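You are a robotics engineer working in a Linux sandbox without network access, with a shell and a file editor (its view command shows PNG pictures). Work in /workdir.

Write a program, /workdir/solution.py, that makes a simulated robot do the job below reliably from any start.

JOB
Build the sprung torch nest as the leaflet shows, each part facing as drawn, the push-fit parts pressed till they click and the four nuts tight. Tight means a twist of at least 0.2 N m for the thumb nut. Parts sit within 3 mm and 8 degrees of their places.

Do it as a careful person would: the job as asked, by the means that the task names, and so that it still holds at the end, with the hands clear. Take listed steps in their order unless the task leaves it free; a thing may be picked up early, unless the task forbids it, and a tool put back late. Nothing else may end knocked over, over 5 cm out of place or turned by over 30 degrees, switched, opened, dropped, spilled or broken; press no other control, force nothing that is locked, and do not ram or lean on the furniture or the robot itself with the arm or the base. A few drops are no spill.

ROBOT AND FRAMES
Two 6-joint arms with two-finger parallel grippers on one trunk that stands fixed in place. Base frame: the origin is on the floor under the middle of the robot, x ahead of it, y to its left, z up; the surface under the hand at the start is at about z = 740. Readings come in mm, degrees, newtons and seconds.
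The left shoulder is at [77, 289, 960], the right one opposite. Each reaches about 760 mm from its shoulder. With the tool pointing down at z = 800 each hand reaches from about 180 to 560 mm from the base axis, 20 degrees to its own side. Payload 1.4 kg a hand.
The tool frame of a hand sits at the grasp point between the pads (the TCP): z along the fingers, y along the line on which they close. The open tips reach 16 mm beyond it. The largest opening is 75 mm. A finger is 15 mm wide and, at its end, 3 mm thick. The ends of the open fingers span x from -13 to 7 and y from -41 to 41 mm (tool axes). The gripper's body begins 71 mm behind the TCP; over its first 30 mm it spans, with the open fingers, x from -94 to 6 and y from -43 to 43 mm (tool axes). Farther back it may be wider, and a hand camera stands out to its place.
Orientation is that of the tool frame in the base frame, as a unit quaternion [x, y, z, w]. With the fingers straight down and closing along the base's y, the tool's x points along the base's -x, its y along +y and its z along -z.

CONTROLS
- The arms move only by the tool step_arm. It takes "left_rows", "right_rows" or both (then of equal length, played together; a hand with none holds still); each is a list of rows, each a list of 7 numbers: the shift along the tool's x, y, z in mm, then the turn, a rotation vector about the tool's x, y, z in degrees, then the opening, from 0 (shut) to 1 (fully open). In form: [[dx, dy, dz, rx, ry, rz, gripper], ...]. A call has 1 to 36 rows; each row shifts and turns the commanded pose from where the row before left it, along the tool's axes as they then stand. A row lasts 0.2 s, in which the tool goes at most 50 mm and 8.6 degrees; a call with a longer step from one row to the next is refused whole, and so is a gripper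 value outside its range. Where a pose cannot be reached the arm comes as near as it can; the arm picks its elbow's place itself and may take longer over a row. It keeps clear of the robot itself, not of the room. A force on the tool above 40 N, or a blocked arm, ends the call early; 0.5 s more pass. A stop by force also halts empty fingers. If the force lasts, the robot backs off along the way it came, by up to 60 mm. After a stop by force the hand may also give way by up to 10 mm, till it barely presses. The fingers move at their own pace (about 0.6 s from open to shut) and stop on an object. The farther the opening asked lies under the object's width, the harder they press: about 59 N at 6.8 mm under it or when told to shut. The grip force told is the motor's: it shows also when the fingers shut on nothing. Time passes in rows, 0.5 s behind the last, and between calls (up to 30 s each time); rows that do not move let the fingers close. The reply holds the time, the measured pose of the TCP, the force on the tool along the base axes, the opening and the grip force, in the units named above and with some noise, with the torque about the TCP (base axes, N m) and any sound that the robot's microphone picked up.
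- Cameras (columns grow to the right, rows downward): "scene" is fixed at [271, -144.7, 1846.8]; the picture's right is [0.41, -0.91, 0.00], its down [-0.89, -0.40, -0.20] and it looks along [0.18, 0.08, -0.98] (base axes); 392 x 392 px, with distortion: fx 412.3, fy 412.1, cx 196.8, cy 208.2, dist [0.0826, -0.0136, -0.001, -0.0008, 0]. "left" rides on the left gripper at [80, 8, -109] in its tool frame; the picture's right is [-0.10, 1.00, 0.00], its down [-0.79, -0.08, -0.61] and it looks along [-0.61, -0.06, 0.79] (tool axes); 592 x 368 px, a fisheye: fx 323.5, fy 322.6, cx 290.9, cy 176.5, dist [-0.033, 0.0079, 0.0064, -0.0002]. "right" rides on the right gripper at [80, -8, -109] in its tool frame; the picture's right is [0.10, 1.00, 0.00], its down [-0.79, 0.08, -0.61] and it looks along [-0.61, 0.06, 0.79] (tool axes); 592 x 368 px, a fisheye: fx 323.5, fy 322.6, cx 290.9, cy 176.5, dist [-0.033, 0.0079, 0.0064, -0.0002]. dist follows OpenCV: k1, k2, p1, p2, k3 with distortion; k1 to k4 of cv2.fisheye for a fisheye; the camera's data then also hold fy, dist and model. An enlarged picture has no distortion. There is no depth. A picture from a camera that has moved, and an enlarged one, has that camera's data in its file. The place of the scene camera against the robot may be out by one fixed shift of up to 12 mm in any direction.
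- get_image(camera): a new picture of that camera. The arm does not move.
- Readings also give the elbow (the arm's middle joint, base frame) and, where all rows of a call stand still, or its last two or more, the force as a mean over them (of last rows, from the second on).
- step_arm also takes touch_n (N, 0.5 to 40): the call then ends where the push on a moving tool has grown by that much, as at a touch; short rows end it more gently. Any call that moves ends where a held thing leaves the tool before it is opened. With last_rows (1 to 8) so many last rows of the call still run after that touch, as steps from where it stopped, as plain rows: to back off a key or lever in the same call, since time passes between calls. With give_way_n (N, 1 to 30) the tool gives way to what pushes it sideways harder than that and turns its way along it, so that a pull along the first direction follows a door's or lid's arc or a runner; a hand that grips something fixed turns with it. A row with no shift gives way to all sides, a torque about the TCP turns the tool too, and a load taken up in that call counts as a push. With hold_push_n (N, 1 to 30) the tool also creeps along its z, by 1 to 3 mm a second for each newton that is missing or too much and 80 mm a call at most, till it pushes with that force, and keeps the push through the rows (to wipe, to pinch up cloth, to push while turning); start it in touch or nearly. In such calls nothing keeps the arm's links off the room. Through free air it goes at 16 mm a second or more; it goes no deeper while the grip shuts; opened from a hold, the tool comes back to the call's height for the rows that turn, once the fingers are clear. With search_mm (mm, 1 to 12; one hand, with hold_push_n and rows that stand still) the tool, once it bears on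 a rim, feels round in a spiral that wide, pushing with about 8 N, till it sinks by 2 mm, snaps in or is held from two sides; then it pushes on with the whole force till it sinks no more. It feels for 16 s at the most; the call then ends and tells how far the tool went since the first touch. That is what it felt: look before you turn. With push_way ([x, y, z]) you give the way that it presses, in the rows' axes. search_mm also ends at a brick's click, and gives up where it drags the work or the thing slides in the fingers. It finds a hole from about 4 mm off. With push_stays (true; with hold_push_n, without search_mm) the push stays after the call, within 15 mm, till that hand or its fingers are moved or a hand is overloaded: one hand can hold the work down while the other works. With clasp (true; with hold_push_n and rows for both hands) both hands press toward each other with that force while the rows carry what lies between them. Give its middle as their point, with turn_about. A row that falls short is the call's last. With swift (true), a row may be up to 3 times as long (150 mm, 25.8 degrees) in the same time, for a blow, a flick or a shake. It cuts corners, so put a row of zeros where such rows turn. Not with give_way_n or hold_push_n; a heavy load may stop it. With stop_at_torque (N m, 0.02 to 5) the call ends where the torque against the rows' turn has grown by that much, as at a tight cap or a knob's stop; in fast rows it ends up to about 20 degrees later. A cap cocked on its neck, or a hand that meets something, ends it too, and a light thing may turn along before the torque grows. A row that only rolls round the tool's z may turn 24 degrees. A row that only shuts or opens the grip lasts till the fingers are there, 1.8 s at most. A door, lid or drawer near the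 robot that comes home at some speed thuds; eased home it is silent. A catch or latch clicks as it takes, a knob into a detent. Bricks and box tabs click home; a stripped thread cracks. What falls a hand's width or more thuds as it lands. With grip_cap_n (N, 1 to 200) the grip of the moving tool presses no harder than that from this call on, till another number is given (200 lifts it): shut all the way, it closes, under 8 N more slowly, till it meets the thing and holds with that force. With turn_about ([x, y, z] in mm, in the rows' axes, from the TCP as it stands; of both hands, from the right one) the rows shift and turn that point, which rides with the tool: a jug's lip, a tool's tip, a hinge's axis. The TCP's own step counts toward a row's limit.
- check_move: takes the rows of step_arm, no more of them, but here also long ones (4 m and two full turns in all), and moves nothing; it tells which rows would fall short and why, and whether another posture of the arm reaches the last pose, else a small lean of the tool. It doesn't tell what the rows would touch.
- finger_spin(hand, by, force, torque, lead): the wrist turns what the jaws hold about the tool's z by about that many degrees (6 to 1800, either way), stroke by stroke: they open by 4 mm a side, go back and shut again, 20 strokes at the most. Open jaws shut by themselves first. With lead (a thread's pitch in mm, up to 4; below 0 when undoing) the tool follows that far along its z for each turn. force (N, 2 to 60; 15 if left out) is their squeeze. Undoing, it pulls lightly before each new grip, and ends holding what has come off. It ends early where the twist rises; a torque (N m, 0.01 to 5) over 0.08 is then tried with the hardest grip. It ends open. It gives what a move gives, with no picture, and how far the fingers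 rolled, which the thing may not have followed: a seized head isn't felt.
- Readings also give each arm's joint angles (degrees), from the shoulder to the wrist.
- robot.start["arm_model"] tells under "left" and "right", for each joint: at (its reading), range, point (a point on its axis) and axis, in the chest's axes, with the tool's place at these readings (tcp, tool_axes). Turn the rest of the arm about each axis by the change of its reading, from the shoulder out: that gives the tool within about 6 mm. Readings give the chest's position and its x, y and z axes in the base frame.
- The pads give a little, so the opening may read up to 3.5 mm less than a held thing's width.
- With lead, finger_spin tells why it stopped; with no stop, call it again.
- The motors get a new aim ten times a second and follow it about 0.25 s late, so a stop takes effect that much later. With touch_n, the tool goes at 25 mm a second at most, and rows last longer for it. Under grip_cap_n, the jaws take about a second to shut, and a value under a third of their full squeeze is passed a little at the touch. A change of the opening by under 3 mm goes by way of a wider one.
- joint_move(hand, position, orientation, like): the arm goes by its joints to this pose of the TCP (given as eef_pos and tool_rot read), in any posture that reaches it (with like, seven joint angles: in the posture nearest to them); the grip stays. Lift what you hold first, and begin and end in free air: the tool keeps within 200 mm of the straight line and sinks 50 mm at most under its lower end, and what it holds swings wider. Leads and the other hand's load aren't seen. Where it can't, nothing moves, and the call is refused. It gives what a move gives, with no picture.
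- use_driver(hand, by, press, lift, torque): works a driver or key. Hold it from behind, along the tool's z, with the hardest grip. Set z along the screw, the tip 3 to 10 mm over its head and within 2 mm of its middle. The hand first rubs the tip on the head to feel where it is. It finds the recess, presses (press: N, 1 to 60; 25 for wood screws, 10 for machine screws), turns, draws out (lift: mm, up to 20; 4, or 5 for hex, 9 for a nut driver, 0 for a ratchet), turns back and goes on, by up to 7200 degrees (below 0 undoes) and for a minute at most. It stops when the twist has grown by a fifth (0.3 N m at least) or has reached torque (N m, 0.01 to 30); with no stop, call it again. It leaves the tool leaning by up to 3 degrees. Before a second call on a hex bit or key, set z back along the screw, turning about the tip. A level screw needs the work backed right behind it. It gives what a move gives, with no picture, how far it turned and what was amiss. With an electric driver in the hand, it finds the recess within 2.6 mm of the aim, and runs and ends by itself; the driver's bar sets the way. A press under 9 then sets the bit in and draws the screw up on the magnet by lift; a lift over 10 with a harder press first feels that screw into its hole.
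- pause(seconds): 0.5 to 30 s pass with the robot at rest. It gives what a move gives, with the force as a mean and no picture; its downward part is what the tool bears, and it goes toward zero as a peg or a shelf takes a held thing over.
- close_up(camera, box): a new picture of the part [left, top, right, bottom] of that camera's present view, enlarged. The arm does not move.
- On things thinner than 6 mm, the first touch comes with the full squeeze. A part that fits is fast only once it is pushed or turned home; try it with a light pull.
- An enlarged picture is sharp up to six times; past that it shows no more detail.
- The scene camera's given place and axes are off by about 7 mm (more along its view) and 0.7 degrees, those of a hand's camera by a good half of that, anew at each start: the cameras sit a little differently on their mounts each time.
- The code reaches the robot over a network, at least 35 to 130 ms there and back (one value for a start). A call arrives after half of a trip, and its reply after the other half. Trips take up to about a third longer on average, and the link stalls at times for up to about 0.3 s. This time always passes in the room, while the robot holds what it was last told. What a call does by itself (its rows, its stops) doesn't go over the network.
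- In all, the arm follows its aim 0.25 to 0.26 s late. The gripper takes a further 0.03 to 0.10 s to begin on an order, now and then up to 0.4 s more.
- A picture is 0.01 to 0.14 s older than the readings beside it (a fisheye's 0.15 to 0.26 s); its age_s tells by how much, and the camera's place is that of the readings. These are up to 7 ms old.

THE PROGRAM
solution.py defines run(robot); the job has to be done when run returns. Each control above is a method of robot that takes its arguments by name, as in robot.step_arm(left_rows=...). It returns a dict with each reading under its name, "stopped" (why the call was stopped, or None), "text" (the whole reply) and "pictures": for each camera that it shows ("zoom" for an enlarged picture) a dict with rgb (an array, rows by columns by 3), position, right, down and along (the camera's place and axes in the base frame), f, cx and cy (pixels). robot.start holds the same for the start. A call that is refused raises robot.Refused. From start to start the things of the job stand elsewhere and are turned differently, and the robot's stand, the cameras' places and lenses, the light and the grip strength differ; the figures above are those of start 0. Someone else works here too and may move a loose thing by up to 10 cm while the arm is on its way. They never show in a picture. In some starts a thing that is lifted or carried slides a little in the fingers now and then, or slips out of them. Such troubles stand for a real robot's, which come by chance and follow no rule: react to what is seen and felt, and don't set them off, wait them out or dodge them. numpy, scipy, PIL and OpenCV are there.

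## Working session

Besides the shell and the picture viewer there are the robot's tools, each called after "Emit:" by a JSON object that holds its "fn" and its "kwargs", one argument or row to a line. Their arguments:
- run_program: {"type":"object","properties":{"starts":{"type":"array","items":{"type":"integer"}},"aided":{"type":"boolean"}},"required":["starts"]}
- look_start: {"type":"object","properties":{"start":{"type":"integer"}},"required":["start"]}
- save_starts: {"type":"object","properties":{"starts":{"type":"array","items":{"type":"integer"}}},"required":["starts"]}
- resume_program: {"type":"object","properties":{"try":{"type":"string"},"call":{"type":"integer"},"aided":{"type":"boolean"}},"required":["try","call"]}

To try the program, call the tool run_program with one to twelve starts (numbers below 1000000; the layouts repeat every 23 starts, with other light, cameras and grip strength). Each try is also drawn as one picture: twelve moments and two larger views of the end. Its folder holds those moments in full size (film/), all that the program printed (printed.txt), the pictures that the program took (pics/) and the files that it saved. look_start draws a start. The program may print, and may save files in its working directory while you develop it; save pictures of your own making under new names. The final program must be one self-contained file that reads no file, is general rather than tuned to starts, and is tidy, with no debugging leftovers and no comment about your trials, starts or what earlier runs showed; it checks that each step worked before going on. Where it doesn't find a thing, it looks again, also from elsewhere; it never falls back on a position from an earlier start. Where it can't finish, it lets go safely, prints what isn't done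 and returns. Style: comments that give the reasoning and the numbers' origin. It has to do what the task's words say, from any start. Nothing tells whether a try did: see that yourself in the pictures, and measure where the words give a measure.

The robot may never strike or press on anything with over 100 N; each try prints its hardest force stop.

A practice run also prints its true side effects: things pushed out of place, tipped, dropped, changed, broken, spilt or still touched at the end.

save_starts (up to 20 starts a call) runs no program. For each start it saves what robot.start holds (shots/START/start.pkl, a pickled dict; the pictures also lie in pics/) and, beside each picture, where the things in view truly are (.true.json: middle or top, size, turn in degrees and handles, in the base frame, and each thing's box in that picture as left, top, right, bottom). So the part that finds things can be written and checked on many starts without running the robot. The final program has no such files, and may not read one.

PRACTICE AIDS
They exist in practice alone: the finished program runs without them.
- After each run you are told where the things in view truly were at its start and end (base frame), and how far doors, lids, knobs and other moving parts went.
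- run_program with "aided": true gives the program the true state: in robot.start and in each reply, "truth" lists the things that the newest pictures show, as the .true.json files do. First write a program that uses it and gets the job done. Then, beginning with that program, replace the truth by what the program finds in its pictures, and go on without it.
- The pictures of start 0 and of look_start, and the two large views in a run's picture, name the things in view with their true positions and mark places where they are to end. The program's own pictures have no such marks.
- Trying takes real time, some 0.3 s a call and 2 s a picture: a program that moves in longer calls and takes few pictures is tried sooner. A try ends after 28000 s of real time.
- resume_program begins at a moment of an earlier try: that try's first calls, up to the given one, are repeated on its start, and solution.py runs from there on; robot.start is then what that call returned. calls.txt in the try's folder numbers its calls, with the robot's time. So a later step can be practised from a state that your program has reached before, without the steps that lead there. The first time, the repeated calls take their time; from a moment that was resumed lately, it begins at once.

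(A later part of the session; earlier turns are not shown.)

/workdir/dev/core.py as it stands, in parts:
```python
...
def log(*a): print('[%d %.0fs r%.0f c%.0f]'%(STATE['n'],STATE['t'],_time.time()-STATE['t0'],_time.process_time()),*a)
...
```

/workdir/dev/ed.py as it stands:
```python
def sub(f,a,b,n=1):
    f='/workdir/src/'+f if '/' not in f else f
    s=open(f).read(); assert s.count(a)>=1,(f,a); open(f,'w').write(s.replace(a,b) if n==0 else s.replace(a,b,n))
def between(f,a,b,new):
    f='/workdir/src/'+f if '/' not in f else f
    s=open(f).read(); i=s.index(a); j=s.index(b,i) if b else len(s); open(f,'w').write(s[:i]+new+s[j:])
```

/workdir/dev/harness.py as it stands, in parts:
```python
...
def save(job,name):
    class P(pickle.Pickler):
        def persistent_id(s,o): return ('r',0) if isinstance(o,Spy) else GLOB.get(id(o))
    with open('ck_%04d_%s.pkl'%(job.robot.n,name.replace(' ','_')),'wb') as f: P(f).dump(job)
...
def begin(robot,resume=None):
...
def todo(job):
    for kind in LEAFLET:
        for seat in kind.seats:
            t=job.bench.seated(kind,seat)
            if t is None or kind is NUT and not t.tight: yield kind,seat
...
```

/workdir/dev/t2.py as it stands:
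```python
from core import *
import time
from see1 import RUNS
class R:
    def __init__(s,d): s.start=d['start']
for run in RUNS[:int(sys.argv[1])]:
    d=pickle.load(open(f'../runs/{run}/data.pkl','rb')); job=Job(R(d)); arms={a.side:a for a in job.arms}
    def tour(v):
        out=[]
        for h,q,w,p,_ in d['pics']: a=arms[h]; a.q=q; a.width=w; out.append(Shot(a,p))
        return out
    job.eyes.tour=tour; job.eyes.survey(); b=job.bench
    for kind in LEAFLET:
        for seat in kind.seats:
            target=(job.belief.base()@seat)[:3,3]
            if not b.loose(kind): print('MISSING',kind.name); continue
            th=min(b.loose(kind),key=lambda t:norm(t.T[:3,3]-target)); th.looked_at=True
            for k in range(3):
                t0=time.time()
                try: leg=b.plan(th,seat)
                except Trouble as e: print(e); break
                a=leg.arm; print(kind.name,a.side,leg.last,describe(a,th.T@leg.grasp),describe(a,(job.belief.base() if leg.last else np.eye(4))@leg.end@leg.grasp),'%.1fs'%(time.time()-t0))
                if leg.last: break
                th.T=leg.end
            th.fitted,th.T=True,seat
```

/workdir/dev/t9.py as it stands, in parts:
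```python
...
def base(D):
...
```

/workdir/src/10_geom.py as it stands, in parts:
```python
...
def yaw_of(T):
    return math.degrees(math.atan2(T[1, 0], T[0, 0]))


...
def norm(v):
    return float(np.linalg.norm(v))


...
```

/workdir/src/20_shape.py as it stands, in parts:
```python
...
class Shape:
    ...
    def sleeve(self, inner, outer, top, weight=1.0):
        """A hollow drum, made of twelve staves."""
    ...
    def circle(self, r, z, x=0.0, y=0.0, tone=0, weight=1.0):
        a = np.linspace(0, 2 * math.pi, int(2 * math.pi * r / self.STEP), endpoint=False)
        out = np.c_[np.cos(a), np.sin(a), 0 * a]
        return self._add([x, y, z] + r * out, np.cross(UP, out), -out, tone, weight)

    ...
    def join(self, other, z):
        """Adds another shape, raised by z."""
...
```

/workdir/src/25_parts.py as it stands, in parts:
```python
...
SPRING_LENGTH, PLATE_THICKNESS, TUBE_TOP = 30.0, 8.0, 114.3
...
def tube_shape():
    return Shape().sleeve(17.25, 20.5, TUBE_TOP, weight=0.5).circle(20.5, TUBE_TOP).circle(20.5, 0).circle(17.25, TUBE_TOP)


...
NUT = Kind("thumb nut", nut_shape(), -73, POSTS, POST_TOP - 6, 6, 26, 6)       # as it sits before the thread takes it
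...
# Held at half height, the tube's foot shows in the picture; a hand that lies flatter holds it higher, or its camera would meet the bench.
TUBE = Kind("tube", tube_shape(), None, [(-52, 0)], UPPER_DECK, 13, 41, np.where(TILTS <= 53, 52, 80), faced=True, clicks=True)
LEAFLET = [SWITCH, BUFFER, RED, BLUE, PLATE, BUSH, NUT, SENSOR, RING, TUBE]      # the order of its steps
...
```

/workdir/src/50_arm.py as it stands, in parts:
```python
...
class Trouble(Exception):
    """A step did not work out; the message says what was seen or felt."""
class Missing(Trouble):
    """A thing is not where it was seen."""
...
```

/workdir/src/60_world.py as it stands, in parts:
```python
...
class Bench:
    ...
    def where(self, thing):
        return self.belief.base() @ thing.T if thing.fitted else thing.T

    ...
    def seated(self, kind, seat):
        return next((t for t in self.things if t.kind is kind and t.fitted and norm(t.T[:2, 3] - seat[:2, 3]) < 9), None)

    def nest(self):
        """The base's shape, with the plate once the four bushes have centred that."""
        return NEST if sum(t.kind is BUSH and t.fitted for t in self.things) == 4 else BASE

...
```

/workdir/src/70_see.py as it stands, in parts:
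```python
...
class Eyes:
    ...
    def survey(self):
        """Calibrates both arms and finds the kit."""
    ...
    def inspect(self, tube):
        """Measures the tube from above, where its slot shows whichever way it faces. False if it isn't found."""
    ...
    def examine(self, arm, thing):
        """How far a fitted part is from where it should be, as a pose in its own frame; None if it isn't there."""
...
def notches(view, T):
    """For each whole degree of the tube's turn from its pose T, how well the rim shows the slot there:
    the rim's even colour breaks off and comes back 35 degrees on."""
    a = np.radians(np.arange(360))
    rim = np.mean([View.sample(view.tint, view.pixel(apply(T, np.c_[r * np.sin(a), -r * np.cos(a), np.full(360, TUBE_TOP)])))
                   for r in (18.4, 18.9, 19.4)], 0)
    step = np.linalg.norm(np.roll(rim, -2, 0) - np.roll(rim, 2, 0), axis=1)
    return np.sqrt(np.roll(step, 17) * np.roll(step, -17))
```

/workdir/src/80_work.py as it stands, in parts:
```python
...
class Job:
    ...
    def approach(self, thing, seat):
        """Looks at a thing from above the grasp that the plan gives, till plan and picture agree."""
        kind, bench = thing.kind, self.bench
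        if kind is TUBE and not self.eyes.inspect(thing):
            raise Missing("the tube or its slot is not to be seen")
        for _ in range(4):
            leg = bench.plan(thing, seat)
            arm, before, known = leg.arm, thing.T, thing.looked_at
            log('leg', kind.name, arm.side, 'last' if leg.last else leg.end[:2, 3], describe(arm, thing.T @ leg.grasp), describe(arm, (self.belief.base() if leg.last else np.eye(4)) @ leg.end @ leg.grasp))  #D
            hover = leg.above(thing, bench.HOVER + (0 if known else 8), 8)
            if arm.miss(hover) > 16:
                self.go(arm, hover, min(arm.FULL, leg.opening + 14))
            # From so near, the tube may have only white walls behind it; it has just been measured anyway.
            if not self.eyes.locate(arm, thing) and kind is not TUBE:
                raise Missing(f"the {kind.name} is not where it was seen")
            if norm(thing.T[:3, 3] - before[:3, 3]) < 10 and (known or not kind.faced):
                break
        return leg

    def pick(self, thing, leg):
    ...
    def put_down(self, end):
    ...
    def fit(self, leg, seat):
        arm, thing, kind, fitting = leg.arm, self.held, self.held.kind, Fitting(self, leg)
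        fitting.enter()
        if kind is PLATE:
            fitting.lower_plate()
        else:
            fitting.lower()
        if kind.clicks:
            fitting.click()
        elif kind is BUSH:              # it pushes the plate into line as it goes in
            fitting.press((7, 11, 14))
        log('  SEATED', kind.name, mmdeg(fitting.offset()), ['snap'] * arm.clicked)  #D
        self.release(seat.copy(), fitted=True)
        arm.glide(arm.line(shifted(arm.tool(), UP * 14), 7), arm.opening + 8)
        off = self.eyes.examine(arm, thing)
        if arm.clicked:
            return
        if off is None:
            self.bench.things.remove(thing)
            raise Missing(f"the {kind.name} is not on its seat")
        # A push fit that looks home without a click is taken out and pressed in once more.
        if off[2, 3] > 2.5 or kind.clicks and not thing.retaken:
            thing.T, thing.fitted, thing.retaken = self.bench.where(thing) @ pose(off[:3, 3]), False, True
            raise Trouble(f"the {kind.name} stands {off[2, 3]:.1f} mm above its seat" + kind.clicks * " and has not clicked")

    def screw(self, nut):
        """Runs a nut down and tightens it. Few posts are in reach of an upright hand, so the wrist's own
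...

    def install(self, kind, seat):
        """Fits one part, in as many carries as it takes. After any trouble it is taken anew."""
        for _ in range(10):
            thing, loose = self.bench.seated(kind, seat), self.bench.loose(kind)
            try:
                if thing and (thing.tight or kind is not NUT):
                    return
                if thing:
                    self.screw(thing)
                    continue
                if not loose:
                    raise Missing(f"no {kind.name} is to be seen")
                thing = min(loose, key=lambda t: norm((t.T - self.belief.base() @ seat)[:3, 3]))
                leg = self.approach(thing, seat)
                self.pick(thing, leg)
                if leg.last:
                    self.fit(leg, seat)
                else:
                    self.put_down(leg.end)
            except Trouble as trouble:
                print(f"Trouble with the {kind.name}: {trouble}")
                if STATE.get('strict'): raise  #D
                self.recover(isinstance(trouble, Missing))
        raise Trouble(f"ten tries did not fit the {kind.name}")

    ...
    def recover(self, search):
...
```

View /workdir/v/a.png

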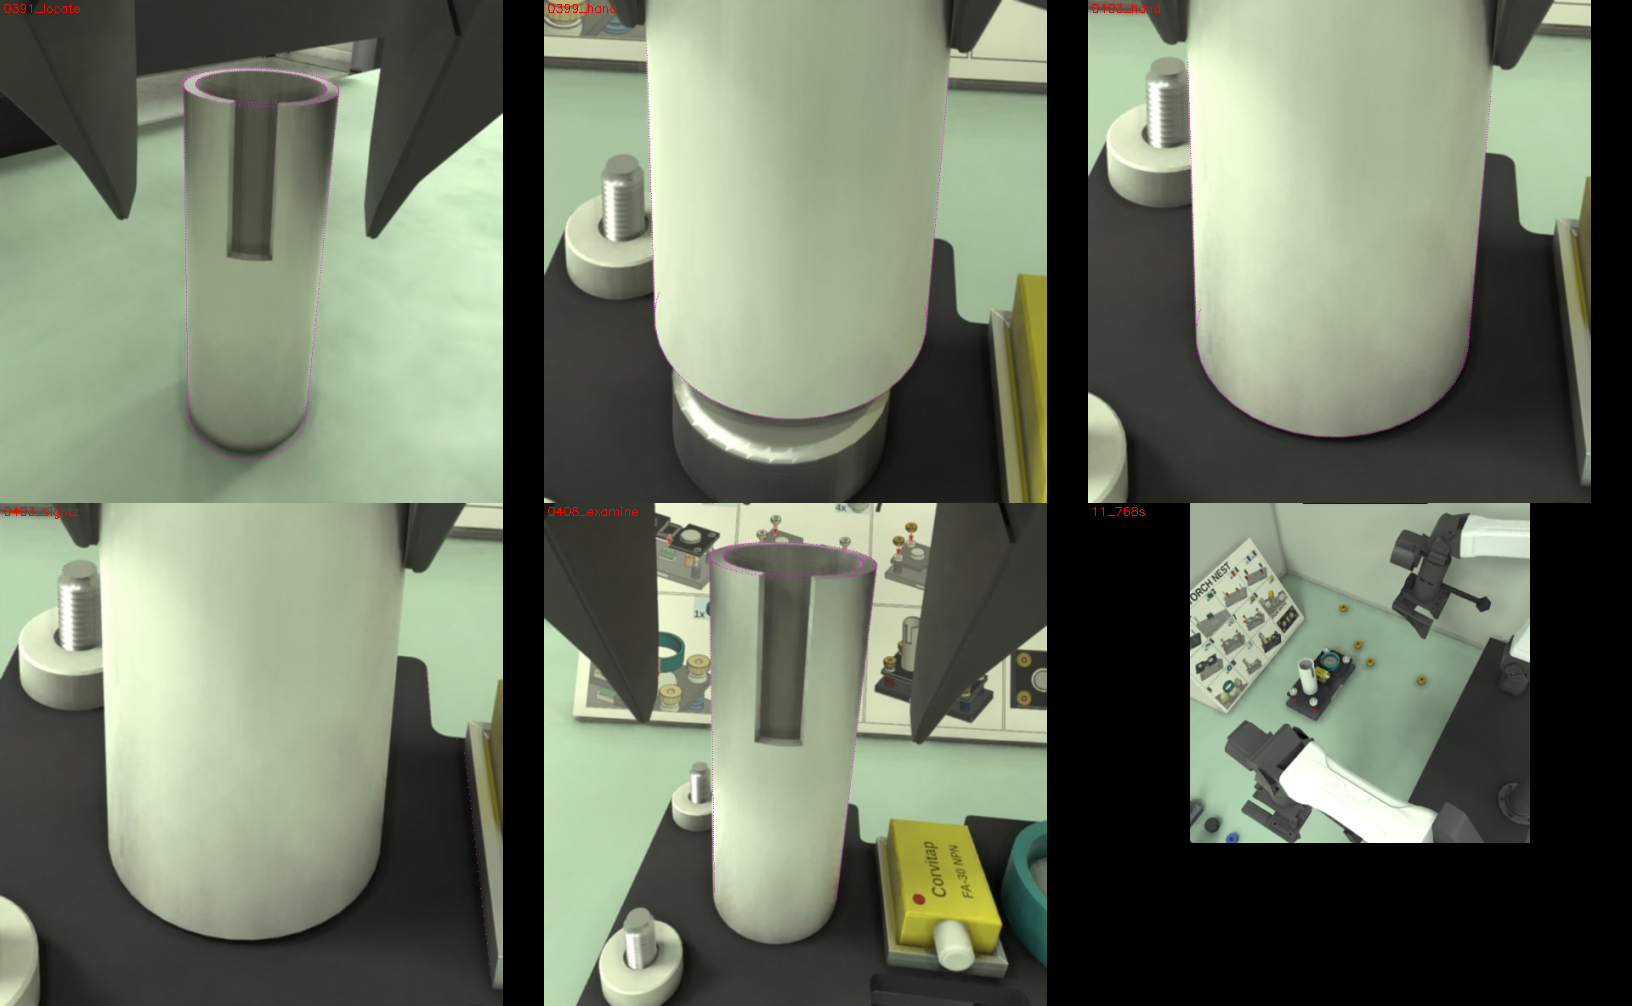

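```bash
cd /workdir/dev; cat > e.py <<'E'
from ed import *
sub('25_parts.py','sleeve(17.25, 20.5, TUBE_TOP, weight=0.5).circle(20.5, TUBE_TOP).circle(20.5, 0).circle(17.25, TUBE_TOP)','sleeve(17.6, 20.9, TUBE_TOP, weight=0.5).circle(20.9, TUBE_TOP).circle(20.9, 0).circle(17.6, TUBE_TOP)')
sub('25_parts.py','114.3','112.0'); sub('25_parts.py','13, 41, np','13, 42, np')
sub('70_see.py','(18.4, 18.9, 19.4)','(18.8, 19.3, 19.8)')
sub('80_work.py','''            if norm(thing.T[:3, 3] - before[:3, 3]) < 10 and (known or not kind.faced):''','''            moved = inv(before) @ thing.T
            if norm(moved[:3, 3]) < 10 and abs(yaw_of(moved)) < 15 and (known or not kind.faced):''')
sub('80_work.py','''        off = self.eyes.examine(arm, thing)
        if arm.clicked:
            return
        if off is None:''','''        self.check(arm, thing)

    def check(self, arm, thing):
        """Makes sure that a part which has just been let go is home. If not, it counts as loose again."""
        kind, seat, clicked = thing.kind, thing.T, arm.clicked
        off = self.eyes.examine(arm, thing)
        if clicked and kind is TUBE:    # its boss doesn't set its facing, as the sockets do for the boxes
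            thing.T, thing.fitted = self.bench.where(thing), False
            turned = yaw_of(inv(self.belief.base()) @ thing.T) if self.eyes.inspect(thing) else 0
            log('  turned', turned)  #D
            if abs(turned) > 6:
                raise Trouble(f"the tube's slot is {turned:.0f} degrees off the front")
            thing.T, thing.fitted = seat, True
        if clicked:
            return
        if off is None:''')
E
python3 e.py; cat > ../src/90_run.py <<'E'
# ---------------------------------------------------------------- the job

def run(robot):
    job = Job(robot)
    try:
        job.eyes.survey()
        for kind in LEAFLET:
            for seat in kind.seats:
                job.install(kind, seat)
    except (Trouble, robot.Refused) as trouble:
        print(f"Cannot go on: {trouble}")
    job.recover(search=False)
    left = job.left_to_do()
    print("Not done: " + ", ".join(left) if left else "The nest is built.")
E
cat >> ../src/80_work.py <<'E'

    def left_to_do(self):
        return [kind.name for kind in LEAFLET for seat in kind.seats if not self.done(kind, seat)]
E
cat > e.py <<'E'
from ed import *
sub('80_work.py','''    def install(self''','''    def done(self, kind, seat):
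        thing = self.bench.seated(kind, seat)
        return thing is not None and (thing.tight or kind is not NUT)

    def install(self''')
sub('80_work.py','''                if thing and (thing.tight or kind is not NUT):
                    return
                if thing:
                    self.screw(thing)
                    continue
                if not loose:
                    raise Missing(f"no {kind.name} is to be seen")
                thing = min(loose, key=lambda t: norm((t.T - self.belief.base() @ seat)[:3, 3]))
                leg = self.approach(thing, seat)
                self.pick(thing, leg)
                if leg.last:
                    self.fit(leg, seat)
                else:
                    self.put_down(leg.end)
            except''','''                if thing:
                    self.screw(thing)
                elif loose:
                    self.carry(min(loose, key=lambda t: norm((t.T - self.belief.base() @ seat)[:3, 3])), seat)
                else:
                    raise Missing(f"no {kind.name} is to be seen")
            except''')
sub('80_work.py','''                self.recover(isinstance(trouble, Missing))
''','''                self.recover(search=isinstance(trouble, Missing))
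            if self.done(kind, seat):
                return
''')
sub('80_work.py','''    def done(self''','''    def carry(self, thing, seat):
        leg = self.approach(thing, seat)
        self.pick(thing, leg)
        if leg.last:
            self.fit(leg, seat)
        else:
            self.put_down(leg.end)

    def done(self''')
sub('80_work.py','''            self.bench.things.remove(thing)
            raise Missing(f"the {kind.name} is not on its seat")''','''            self.bench.things.remove(thing)
            raise Missing(f"the {kind.name} is not on its seat")''')
E
python3 e.py; cat > build.py <<'E'
import glob
head='''"""Builds the sprung torch nest.

The hand cameras find the kit, and edge models of the parts give their poses. The arms' readings are some
millimetres and degrees off, so the nest base, a known shape on a level bench, serves to calibrate them.
Each part is carried to its seat (by way of a free spot if it has to be turned or to change hands), measured
in the fingers against the nest, felt into its mouth and pressed home. The nuts are turned by strokes
till the twist rises. Lengths are in mm, forces in N.
"""
'''
parts=[''.join(l for l in open(f) if not l.rstrip().endswith('#D')).strip('\n') for f in sorted(glob.glob('/workdir/src/*.py'))]
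open('/workdir/final.py','w').write(head+'\n\n\n'.join(parts)+'\n')
E
python3 build.py; python3 -m pyflakes ../final.py 2>&1 | head; python3 t2.py 1 | tail -1; cat > full.py <<'E'
import sys; sys.path.insert(0,'/workdir/dev')
from harness import *
def run(robot):
    job=begin(robot)
    try:
        job.eyes.survey(); save(job,'survey')
        for kind,seat in todo(job): job.install(kind,seat); save(job,kind.name)
    except Exception: traceback.print_exc(file=sys.stdout)
    try: job.recover(False)
    except Exception: traceback.print_exc(file=sys.stdout)
    log('END',job.left_to_do())
E
cp full.py ../solution.py; df -h /workdir | tail -1; du -sh ../runs; free -m | head -2
```

```text
python3.13: No module named pyflakes
tube right True (430,-281) h20 t18 q[  3  24 102  34  -4 -18] (514,-103) h4 t18 q[25 46 53 62  7 17] 0.1s
/dev/vda        252G  5.0G   77G   7% /
3.2G	../runs
               total        used        free      shared  buff/cache   available
Mem:            3987         379        3472          13         360        3607
```

Emit:
{"fn": "run_program", "kwargs": {
  "starts": [0,1,2,3,4,11]
}}

```text
start 0: the program ran to its end; ended at 1833 s after 964 calls; force stops 0; side effects: none; picture: runs/039_start0/film.png
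truly, at the start (base frame, mm): nest base middle [568.0, -118.0, 779.0], turned -15.0 degrees; die spring middle [494.0, 36.0, 755.0], turned 37.0 degrees; die spring middle [428.0, 33.0, 755.0], turned 30.0 degrees; die spring middle [441.0, 253.0, 755.0], turned -19.0 degrees; die spring middle [423.0, 174.0, 755.0], turned -50.0 degrees; nest plate middle [652.0, 125.0, 751.0], turned 83.0 degrees; guide bush middle [513.0, 157.0, 748.0], turned 137.0 degrees; guide bush middle [323.0, -301.0, 748.0], turned 117.0 degrees; guide bush middle [358.0, -47.0, 748.0], turned -50.0 degrees; guide bush middle [769.0, -387.0, 748.0], turned 160.0 degrees; limit switch middle [364.0, -171.0, 755.0], turned 149.0 degrees; stop buffer middle [352.0, 53.0, 753.0], turned -92.0 degrees; stop buffer middle [562.0, 9.0, 753.0], turned -65.0 degrees; thumb nut middle [476.0, -345.0, 747.0], turned 3.0 degrees; thumb nut middle [689.0, -297.0, 747.0], turned -32.0 degrees; thumb nut middle [498.0, -293.0, 747.0], turned 167.0 degrees
truly, at the end (base frame, mm): nest base middle [568.0, -118.0, 779.0], turned -15.0 degrees; die spring middle [475.0, -128.0, 773.0], turned 21.0 degrees; die spring middle [642.0, -173.0, 773.0], turned 4.0 degrees; die spring middle [494.0, -63.0, 773.0], turned -135.0 degrees; nest plate middle [568.0, -118.0, 798.0], turned -15.0 degrees; guide bush middle [660.0, -108.0, 796.0], turned 90.0 degrees; guide bush middle [494.0, -62.0, 796.0], turned -129.0 degrees; guide bush middle [476.0, -128.0, 796.0], turned -64.0 degrees; guide bush middle [642.0, -174.0, 796.0], turned -167.0 degrees; thumb nut middle [722.0, -109.0, 747.0], turned 147.0 degrees; thumb nut middle [688.0, -136.0, 753.0], turned 40.0 degrees; thumb nut middle [476.0, -128.0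, 811.0], turned 52.0 degrees; thumb nut middle [642.0, -174.0, 811.0], turned 147.0 degrees; sensor unit middle [289.0, -153.0, 749.0], turned 164.0 degrees; nest ring middle [567.0, -345.0, 749.0], turned 5.0 degrees; holder tube middle [446.0, -285.0, 796.0], turned -178.0 degrees

start 1: the program ran to its end; ended at 2450 s after 1328 calls; force stops 0; side effects: none; picture: runs/039_start1/film.png
truly, at the start (base frame, mm): nest base middle [544.0, -113.0, 779.0], turned -91.0 degrees; die spring middle [379.0, 61.0, 755.0], turned -97.0 degrees; die spring middle [646.0, -22.0, 755.0], turned -93.0 degrees; die spring middle [551.0, 169.0, 755.0], turned -172.0 degrees; die spring middle [402.0, -20.0, 755.0], turned 103.0 degrees; nest plate middle [659.0, 138.0, 751.0], turned -91.0 degrees; guide bush middle [391.0, -169.0, 748.0], turned 155.0 degrees; guide bush middle [447.0, -108.0, 748.0], turned -63.0 degrees; guide bush middle [401.0, -347.0, 748.0], turned 88.0 degrees; guide bush middle [447.0, -319.0, 748.0], turned -106.0 degrees; limit switch middle [457.0, 220.0, 755.0], turned 74.0 degrees; stop buffer middle [448.0, 123.0, 753.0], turned 162.0 degrees; stop buffer middle [455.0, 31.0, 753.0], turned 102.0 degrees; thumb nut middle [652.0, -421.0, 747.0], turned 158.0 degrees; thumb nut middle [291.0, -274.0, 747.0], turned -134.0 degrees; thumb nut middle [459.0, -259.0, 747.0], turned 179.0 degrees
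truly, at the end (base frame, mm): nest base middle [543.0, -113.0, 779.0], turned -91.0 degrees; die spring middle [510.0, -27.0, 773.0], turned -117.0 degrees; die spring middle [508.0, -199.0, 773.0], turned 72.0 degrees; nest plate middle [543.0, -113.0, 798.0], turned -91.0 degrees; guide bush middle [508.0, -198.0, 796.0], turned 142.0 degrees; guide bush middle [510.0, -26.0, 796.0], turned -66.0 degrees; guide bush middle [578.0, -27.0, 796.0], turned 136.0 degrees; guide bush middle [576.0, -199.0, 796.0], turned -96.0 degrees; thumb nut middle [613.0, -184.0, 747.0], turned -80.0 degrees; thumb nut middle [576.0, -199.0, 811.0], turned -91.0 degrees; thumb nut middle [510.0, -26.0, 811.0], turned 137.0 degrees; thumb nut middle [508.0, -198.0, 811.0], turned 59.0 degrees; sensor unit middle [584.0, -401.0, 749.0], turned -46.0 degrees; nest ring middle [661.0, -252.0, 749.0], turned -95.0 degrees; holder tube middle [771.0, -439.0, 796.0], turned 28.0 degrees; switch button middle [460.0, 405.0, 747.0], turned -90.0 degrees

start 2: the program ran to its end; ended at 1232 s after 642 calls; force stops 1, the hardest at 40 N; side effects: none; picture: runs/039_start2/film.png
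truly, at the start (base frame, mm): nest base middle [600.0, -55.0, 779.0], turned -90.0 degrees; die spring middle [476.0, 158.0, 755.0], turned 128.0 degrees; die spring middle [414.0, 82.0, 755.0], turned 54.0 degrees; die spring middle [602.0, 123.0, 755.0], turned 35.0 degrees; die spring middle [362.0, 192.0, 755.0], turned -140.0 degrees; nest plate middle [718.0, 162.0, 751.0], turned -91.0 degrees; guide bush middle [379.0, -41.0, 748.0], turned 30.0 degrees; guide bush middle [526.0, -268.0, 748.0], turned -60.0 degrees; guide bush middle [516.0, -214.0, 748.0], turned 134.0 degrees; guide bush middle [429.0, -88.0, 748.0], turned -149.0 degrees; limit switch middle [714.0, -316.0, 755.0], turned -64.0 degrees; stop buffer middle [543.0, 318.0, 753.0], turned 13.0 degrees; stop buffer middle [561.0, 180.0, 753.0], turned 88.0 degrees; thumb nut middle [428.0, -212.0, 747.0], turned 143.0 degrees; thumb nut middle [702.0, 28.0, 747.0], turned -10.0 degrees; thumb nut middle [484.0, 36.0, 747.0], turned -34.0 degrees
truly, at the end (base frame, mm): nest base middle [600.0, -55.0, 779.0], turned -90.0 degrees; die spring middle [634.0, 31.0, 773.0], turned 127.0 degrees; die spring middle [565.0, -141.0, 773.0], turned 24.0 degrees; die spring middle [565.0, 31.0, 773.0], turned 25.0 degrees; nest plate middle [600.0, -55.0, 798.0], turned -90.0 degrees; guide bush middle [634.0, 31.0, 796.0], turned 50.0 degrees; guide bush middle [634.0, -141.0, 796.0], turned -40.0 degrees; guide bush middle [566.0, -141.0, 796.0], turned 140.0 degrees; guide bush middle [566.0, 31.0, 796.0], turned -123.0 degrees; stop buffer middle [600.0, -107.0, 771.0], turned -67.0 degrees; thumb nut middle [566.0, -141.0, 811.0], turned 89.0 degrees; thumb nut middle [702.0, 28.0, 747.0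], turned -10.0 degrees; thumb nut middle [566.0, 31.0, 811.0], turned -83.0 degrees; thumb nut middle [342.0, -209.0, 747.0], turned 16.0 degrees; sensor unit middle [731.0, -103.0, 749.0], turned -141.0 degrees; nest ring middle [693.0, -242.0, 749.0], turned 94.0 degrees

start 3: the program ran to its end; ended at 465 s after 235 calls; force stops 0; side effects: none; picture: runs/039_start3/film.png
truly, at the start (base frame, mm): nest base middle [573.0, -147.0, 779.0], turned -94.0 degrees; die spring middle [441.0, 141.0, 755.0], turned -16.0 degrees; die spring middle [518.0, 76.0, 755.0], turned -9.0 degrees; die spring middle [359.0, 38.0, 755.0], turned 78.0 degrees; die spring middle [459.0, -20.0, 755.0], turned -89.0 degrees; nest plate middle [656.0, 145.0, 751.0], turned 94.0 degrees; guide bush middle [383.0, -89.0, 748.0], turned -55.0 degrees; guide bush middle [667.0, -75.0, 748.0], turned -80.0 degrees; guide bush middle [335.0, -464.0, 748.0], turned -103.0 degrees; guide bush middle [393.0, -408.0, 748.0], turned 130.0 degrees; limit switch middle [285.0, -31.0, 755.0], turned 89.0 degrees; stop buffer middle [489.0, 221.0, 753.0], turned -111.0 degrees; stop buffer middle [622.0, 2.0, 753.0], turned 86.0 degrees; thumb nut middle [535.0, -407.0, 747.0], turned 64.0 degrees; thumb nut middle [373.0, -325.0, 747.0], turned 83.0 degrees; thumb nut middle [728.0, -379.0, 747.0], turned 20.0 degrees
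truly, at the end (base frame, mm): nest base middle [573.0, -147.0, 779.0], turned -94.0 degrees; die spring middle [614.0, -64.0, 773.0], turned -41.0 degrees; die spring middle [545.0, -59.0, 773.0], turned 54.0 degrees; die spring middle [531.0, -231.0, 773.0], turned -123.0 degrees; nest plate middle [573.0, -147.0, 799.0], turned -94.0 degrees; guide bush middle [383.0, -89.0, 748.0], turned -55.0 degrees; guide bush middle [667.0, -75.0, 748.0], turned -80.0 degrees; guide bush middle [335.0, -464.0, 748.0], turned -103.0 degrees; guide bush middle [393.0, -408.0, 748.0], turned 130.0 degrees; limit switch middle [573.0, -147.0, 773.0], turned -94.0 degrees; stop buffer middle [569.0, -199.0, 771.0], turned 175.0 degrees; thumb nut middle [535.0, -407.0, 747.0], turned 64.0 degrees; thumb nut middle [373.0, -325.0, 747.0], turned 83.0 degrees; thumb nut middle [728.0, -379.0, 747.0], turned 20.0 degrees; thumb nut middle [442.0, -191.0, 747.0], turned 171.0 degrees; sensor unit middle [427.0, -137.0, 749.0], turned 1.0 degrees

start 4: the program ran to its end; ended at 455 s after 228 calls; force stops 0; side effects: none; picture: runs/039_start4/film.png
truly, at the start (base frame, mm): nest base middle [564.0, -64.0, 779.0], turned -97.0 degrees; die spring middle [570.0, 102.0, 755.0], turned 162.0 degrees; die spring middle [335.0, -61.0, 755.0], turned -17.0 degrees; die spring middle [400.0, -32.0, 755.0], turned 158.0 degrees; die spring middle [488.0, 102.0, 755.0], turned -151.0 degrees; nest plate middle [622.0, 236.0, 751.0], turned 93.0 degrees; guide bush middle [358.0, -135.0, 748.0], turned -156.0 degrees; guide bush middle [674.0, -207.0, 748.0], turned 54.0 degrees; guide bush middle [667.0, 13.0, 748.0], turned 169.0 degrees; guide bush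 middle [450.0, -250.0, 748.0], turned 113.0 degrees; limit switch middle [448.0, -126.0, 755.0], turned 58.0 degrees; stop buffer middle [378.0, 173.0, 753.0], turned 164.0 degrees; stop buffer middle [393.0, 16.0, 753.0], turned -16.0 degrees; thumb nut middle [432.0, -325.0, 747.0], turned 92.0 degrees; thumb nut middle [546.0, -220.0, 747.0], turned 44.0 degrees; thumb nut middle [623.0, -269.0, 747.0], turned 143.0 degrees
truly, at the end (base frame, mm): nest base middle [564.0, -64.0, 779.0], turned -97.0 degrees; die spring middle [542.0, 25.0, 773.0], turned 155.0 degrees; die spring middle [519.0, -145.0, 773.0], turned -44.0 degrees; die spring middle [608.0, 17.0, 773.0], turned 169.0 degrees; die spring middle [587.0, -154.0, 773.0], turned -167.0 degrees; nest plate middle [564.0, -63.0, 799.0], turned -97.0 degrees; guide bush middle [358.0, -135.0, 748.0], turned -156.0 degrees; guide bush middle [674.0, -207.0, 748.0], turned 54.0 degrees; guide bush middle [667.0, 13.0, 748.0], turned 169.0 degrees; guide bush middle [450.0, -250.0, 748.0], turned 113.0 degrees; limit switch middle [564.0, -64.0, 773.0], turned -97.0 degrees; stop buffer middle [557.0, -116.0, 771.0], turned 97.0 degrees; stop buffer middle [571.0, -13.0, 771.0], turned -25.0 degrees; thumb nut middle [432.0, -325.0, 747.0], turned 92.0 degrees; thumb nut middle [546.0, -220.0, 747.0], turned 44.0 degrees; thumb nut middle [623.0, -269.0, 747.0], turned 143.0 degrees

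start 11: the program ran to its end; ended at 818 s after 425 calls; force stops 0; side effects: none; picture: runs/039_start11/film.png
truly, at the start (base frame, mm): nest base middle [551.0, -52.0, 779.0], turned -97.0 degrees; die spring middle [444.0, -208.0, 755.0], turned -159.0 degrees; die spring middle [590.0, 309.0, 755.0], turned 91.0 degrees; die spring middle [549.0, -228.0, 755.0], turned 26.0 degrees; die spring middle [412.0, 228.0, 755.0], turned 14.0 degrees; nest plate middle [668.0, 224.0, 751.0], turned -93.0 degrees; guide bush middle [416.0, -71.0, 748.0], turned -18.0 degrees; guide bush middle [614.0, -200.0, 748.0], turned 60.0 degrees; guide bush middle [420.0, -255.0, 748.0], turned -14.0 degrees; guide bush middle [596.0, -273.0, 748.0], turned 48.0 degrees; limit switch middle [538.0, 118.0, 755.0], turned 171.0 degrees; stop buffer middle [433.0, 58.0, 753.0], turned -160.0 degrees; stop buffer middle [322.0, -10.0, 753.0], turned -25.0 degrees; thumb nut middle [319.0, -251.0, 747.0], turned 79.0 degrees; thumb nut middle [368.0, -267.0, 747.0], turned -142.0 degrees; thumb nut middle [677.0, -49.0, 747.0], turned 143.0 degrees
truly, at the end (base frame, mm): nest base middle [551.0, -52.0, 779.0], turned -97.0 degrees; die spring middle [529.0, 38.0, 773.0], turned -138.0 degrees; die spring middle [507.0, -133.0, 773.0], turned -16.0 degrees; die spring middle [596.0, 30.0, 773.0], turned 38.0 degrees; nest plate middle [551.0, -52.0, 799.0], turned -97.0 degrees; guide bush middle [529.0, 38.0, 796.0], turned -6.0 degrees; guide bush middle [507.0, -133.0, 796.0], turned 72.0 degrees; guide bush middle [596.0, 29.0, 796.0], turned 49.0 degrees; guide bush middle [574.0, -141.0, 796.0], turned 71.0 degrees; stop buffer middle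 [545.0, -103.0, 771.0], turned -52.0 degrees; thumb nut middle [319.0, -251.0, 747.0], turned 79.0 degrees; thumb nut middle [368.0, -267.0, 747.0], turned -142.0 degrees; thumb nut middle [677.0, -49.0, 747.0], turned 143.0 degrees; thumb nut middle [493.0, -255.0, 747.0], turned -147.0 degrees; sensor unit middle [462.0, 172.0, 749.0], turned 124.0 degrees; nest ring middle [478.0, -377.0, 749.0], turned 93.0 degrees
```

```bash
cd /workdir; wc -l src/*.py; for s in 3 4 11; do echo "== $s"; tail -n 30 runs/039_start$s/out.txt | cut -c1-220; done
```

```text
    78 src/10_geom.py
   152 src/20_shape.py
   130 src/25_parts.py
   162 src/30_view.py
   159 src/40_kin.py
   202 src/50_arm.py
   263 src/60_world.py
   432 src/70_see.py
   335 src/80_work.py
    14 src/90_run.py
  1927 total
== 3
[204 419s r641 c53] sight 0.83 [-0.4 -1.1 -0.5 -0.2  0.   0. ]
[204 419s r641 c53]   surprise 3 [-0.  -0.  -0.  -0.1  0.  -0. ]
[204 419s r641 c53]   seen [ 0.3 -1.7 11.6 -0.6 -0.5 -0.4] clear -18.7 []
[207 423s r648 c53] in hand plate 0.67 [-0.  -0.  -0.  -0.   0.   0.1]
[207 423s r649 c54] sight 0.82 [0.2 0.6 1.  0.1 0.2 0.1]
[207 423s r649 c54]   surprise 4 [0.  0.1 0.  0.  0.1 0.1]
[207 423s r649 c54]   seen [-0.7 -0.3  2.4 -0.1  0.   0.1] clear -27.9 []
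[207 423s r649 c54]   worst 0.9
[208 427s r654 c54]   SEATED plate [-0.1  0.6 -1.2 -0.2 -0.2 -0.1] []
[213 431s r663 c54] sight 0.79 [ 0.4  0.2  0.  -0.  -0.2 -0.2]
[213 431s r663 c54]   surprise 2 [ 0. -0. -0. -0. -0. -0.]
[213 431s r664 c56] examine plate 0.71 [-0.9  0.5  0.   0.   0.   0.4]
Trouble with the guide bush: no hand can bring the guide bush to its place
Trouble with the guide bush: no hand can bring the guide bush to its place
Trouble with the guide bush: no hand can bring the guide bush to its place
Trouble with the guide bush: no hand can bring the guide bush to its place
Trouble with the guide bush: no hand can bring the guide bush to its place
Trouble with the guide bush: no hand can bring the guide bush to its place
Trouble with the guide bush: no hand can bring the guide bush to its place
Trouble with the guide bush: no hand can bring the guide bush to its place
Trouble with the guide bush: no hand can bring the guide bush to its place
Trouble with the guide bush: no hand can bring the guide bush to its place
Traceback (most recent call last):
  File "solution.py", line 7, in run
    for kind,seat in todo(job): job.install(kind,seat); save(job,kind.name)
                                ~~~~~~~~~~~^^^^^^^^^^^
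  File "/workdir/dev/../src/80_work.py", line 307, in install
    raise Trouble(f"ten tries did not fit the {kind.name}")
core.Trouble: ten tries did not fit the guide bush
[235 465s r690 c57] END ['guide bush', 'guide bush', 'guide bush', 'guide bush', 'thumb nut', 'thumb nut', 'thumb nut', 'thumb nut', 'sensor', 'ring', 'tube']
== 4
[197 409s r619 c53] sight 0.69 [-0.4 -1.1 -0.1 -0.5  0.2  0.8]
[197 409s r619 c53]   surprise 16 [-0.   0.  -0.1 -0.1  0.1  0.2]
[197 409s r619 c53]   seen [ 0.3 -1.9 12.2 -0.7 -0.4 -0.3] clear -18.1 []
[200 412s r627 c53] in hand plate 0.54 [-0.  0.  0.  0.  0.  0.]
[200 412s r627 c54] sight 0.69 [-0.6 -0.6  0.4 -0.6 -0.  -0.4]
[200 412s r627 c54]   surprise 13 [-0.  -0.2 -0.  -0.2 -0.1 -0.1]
[200 412s r627 c54]   seen [ 0.2  0.3  4.9  0.4 -0.1  0.4] clear -25.4 []
[200 412s r627 c54]   worst 1.1
[201 416s r632 c54]   SEATED plate [-0.8  0.2 -0.2  0.1 -0.   0.3] []
[206 421s r644 c54] sight 0.65 [ 0.2 -0.5 -0.3 -0.4 -0.1 -0.2]
[206 421s r644 c54]   surprise 5 [-0.  -0.1 -0.  -0.1 -0.  -0. ]
[206 421s r645 c55] examine plate 0.62 [-0.7  0.6  0.2  0.1  0.2  0.6]
Trouble with the guide bush: no hand can bring the guide bush to its place
Trouble with the guide bush: no hand can bring the guide bush to its place
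Trouble with the guide bush: no hand can bring the guide bush to its place
Trouble with the guide bush: no hand can bring the guide bush to its place
Trouble with the guide bush: no hand can bring the guide bush to its place
Trouble with the guide bush: no hand can bring the guide bush to its place
Trouble with the guide bush: no hand can bring the guide bush to its place
Trouble with the guide bush: no hand can bring the guide bush to its place
Trouble with the guide bush: no hand can bring the guide bush to its place
Trouble with the guide bush: no hand can bring the guide bush to its place
Traceback (most recent call last):
  File "solution.py", line 7, in run
    for kind,seat in todo(job): job.install(kind,seat); save(job,kind.name)
                                ~~~~~~~~~~~^^^^^^^^^^^
  File "/workdir/dev/../src/80_work.py", line 307, in install
    raise Trouble(f"ten tries did not fit the {kind.name}")
core.Trouble: ten tries did not fit the guide bush
[228 455s r673 c57] END ['guide bush', 'guide bush', 'guide bush', 'guide bush', 'thumb nut', 'thumb nut', 'thumb nut', 'thumb nut', 'sensor', 'ring', 'tube']
== 11
[394 772s r1311 c94] in hand guide bush 0.74 [ 0.  -0.   0.  -0.1  0.1  0. ]
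[394 772s r1312 c94] sight 0.82 [ 0.1 -0.6 -1.2 -0.2  0.2  0.3]
[394 772s r1312 c94]   surprise 5 [ 0.   0.1 -0.1 -0.1  0.1  0.2]
[394 772s r1312 c94]   seen [-0.  -0.1 11.5 -0.2  2.   0.1] clear -18.8 []
[395 775s r1320 c94]   down [ 0.1 -0.9  0.3  0.2 -0.  -0. ] [8.8, 5.4, 2.3] []
[396 776s r1326 c94]   pressed 7 [ 0.1 -0.2 -1.2  0.  -0.4  0. ] [-3.4, -1.7, 5.7] []
[397 778s r1331 c94]   pressed 11 [-0.6 -0.4 -2.1  0.  -0.2 -0.1] [3.3, 2.7, 9.8] []
[398 779s r1337 c94]   pressed 14 [-0.9  0.1 -3.3  0.1 -0.2 -0.1] [-3.4, -2.3, 11.2] []
[398 779s r1337 c94]   SEATED guide bush [-0.9  0.1 -3.3  0.1 -0.2 -0.1] []
[403 783s r1350 c95] sight 0.64 [-0.7  0.1  0.7 -0.3  0.3 -0.2]
[403 783s r1350 c95]   surprise 5 [-0. -0. -0. -0.  0.  0.]
[403 783s r1350 c96] examine guide bush 0.79 [-0.1  0.  -0.1  1.5  1.4  0. ]
Trouble with the thumb nut: no hand can bring the thumb nut to its place
Trouble with the thumb nut: no hand can bring the thumb nut to its place
Trouble with the thumb nut: no hand can bring the thumb nut to its place
Trouble with the thumb nut: no hand can bring the thumb nut to its place
Trouble with the thumb nut: no hand can bring the thumb nut to its place
Trouble with the thumb nut: no hand can bring the thumb nut to its place
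Trouble with the thumb nut: no hand can bring the thumb nut to its place
Trouble with the thumb nut: no hand can bring the thumb nut to its place
Trouble with the thumb nut: no hand can bring the thumb nut to its place
Trouble with the thumb nut: no hand can bring the thumb nut to its place
Traceback (most recent call last):
  File "solution.py", line 7, in run
    for kind,seat in todo(job): job.install(kind,seat); save(job,kind.name)
                                ~~~~~~~~~~~^^^^^^^^^^^
  File "/workdir/dev/../src/80_work.py", line 307, in install
    raise Trouble(f"ten tries did not fit the {kind.name}")
core.Trouble: ten tries did not fit the thumb nut
[425 818s r1387 c98] END ['thumb nut', 'thumb nut', 'thumb nut', 'thumb nut', 'sensor', 'ring', 'tube']
```

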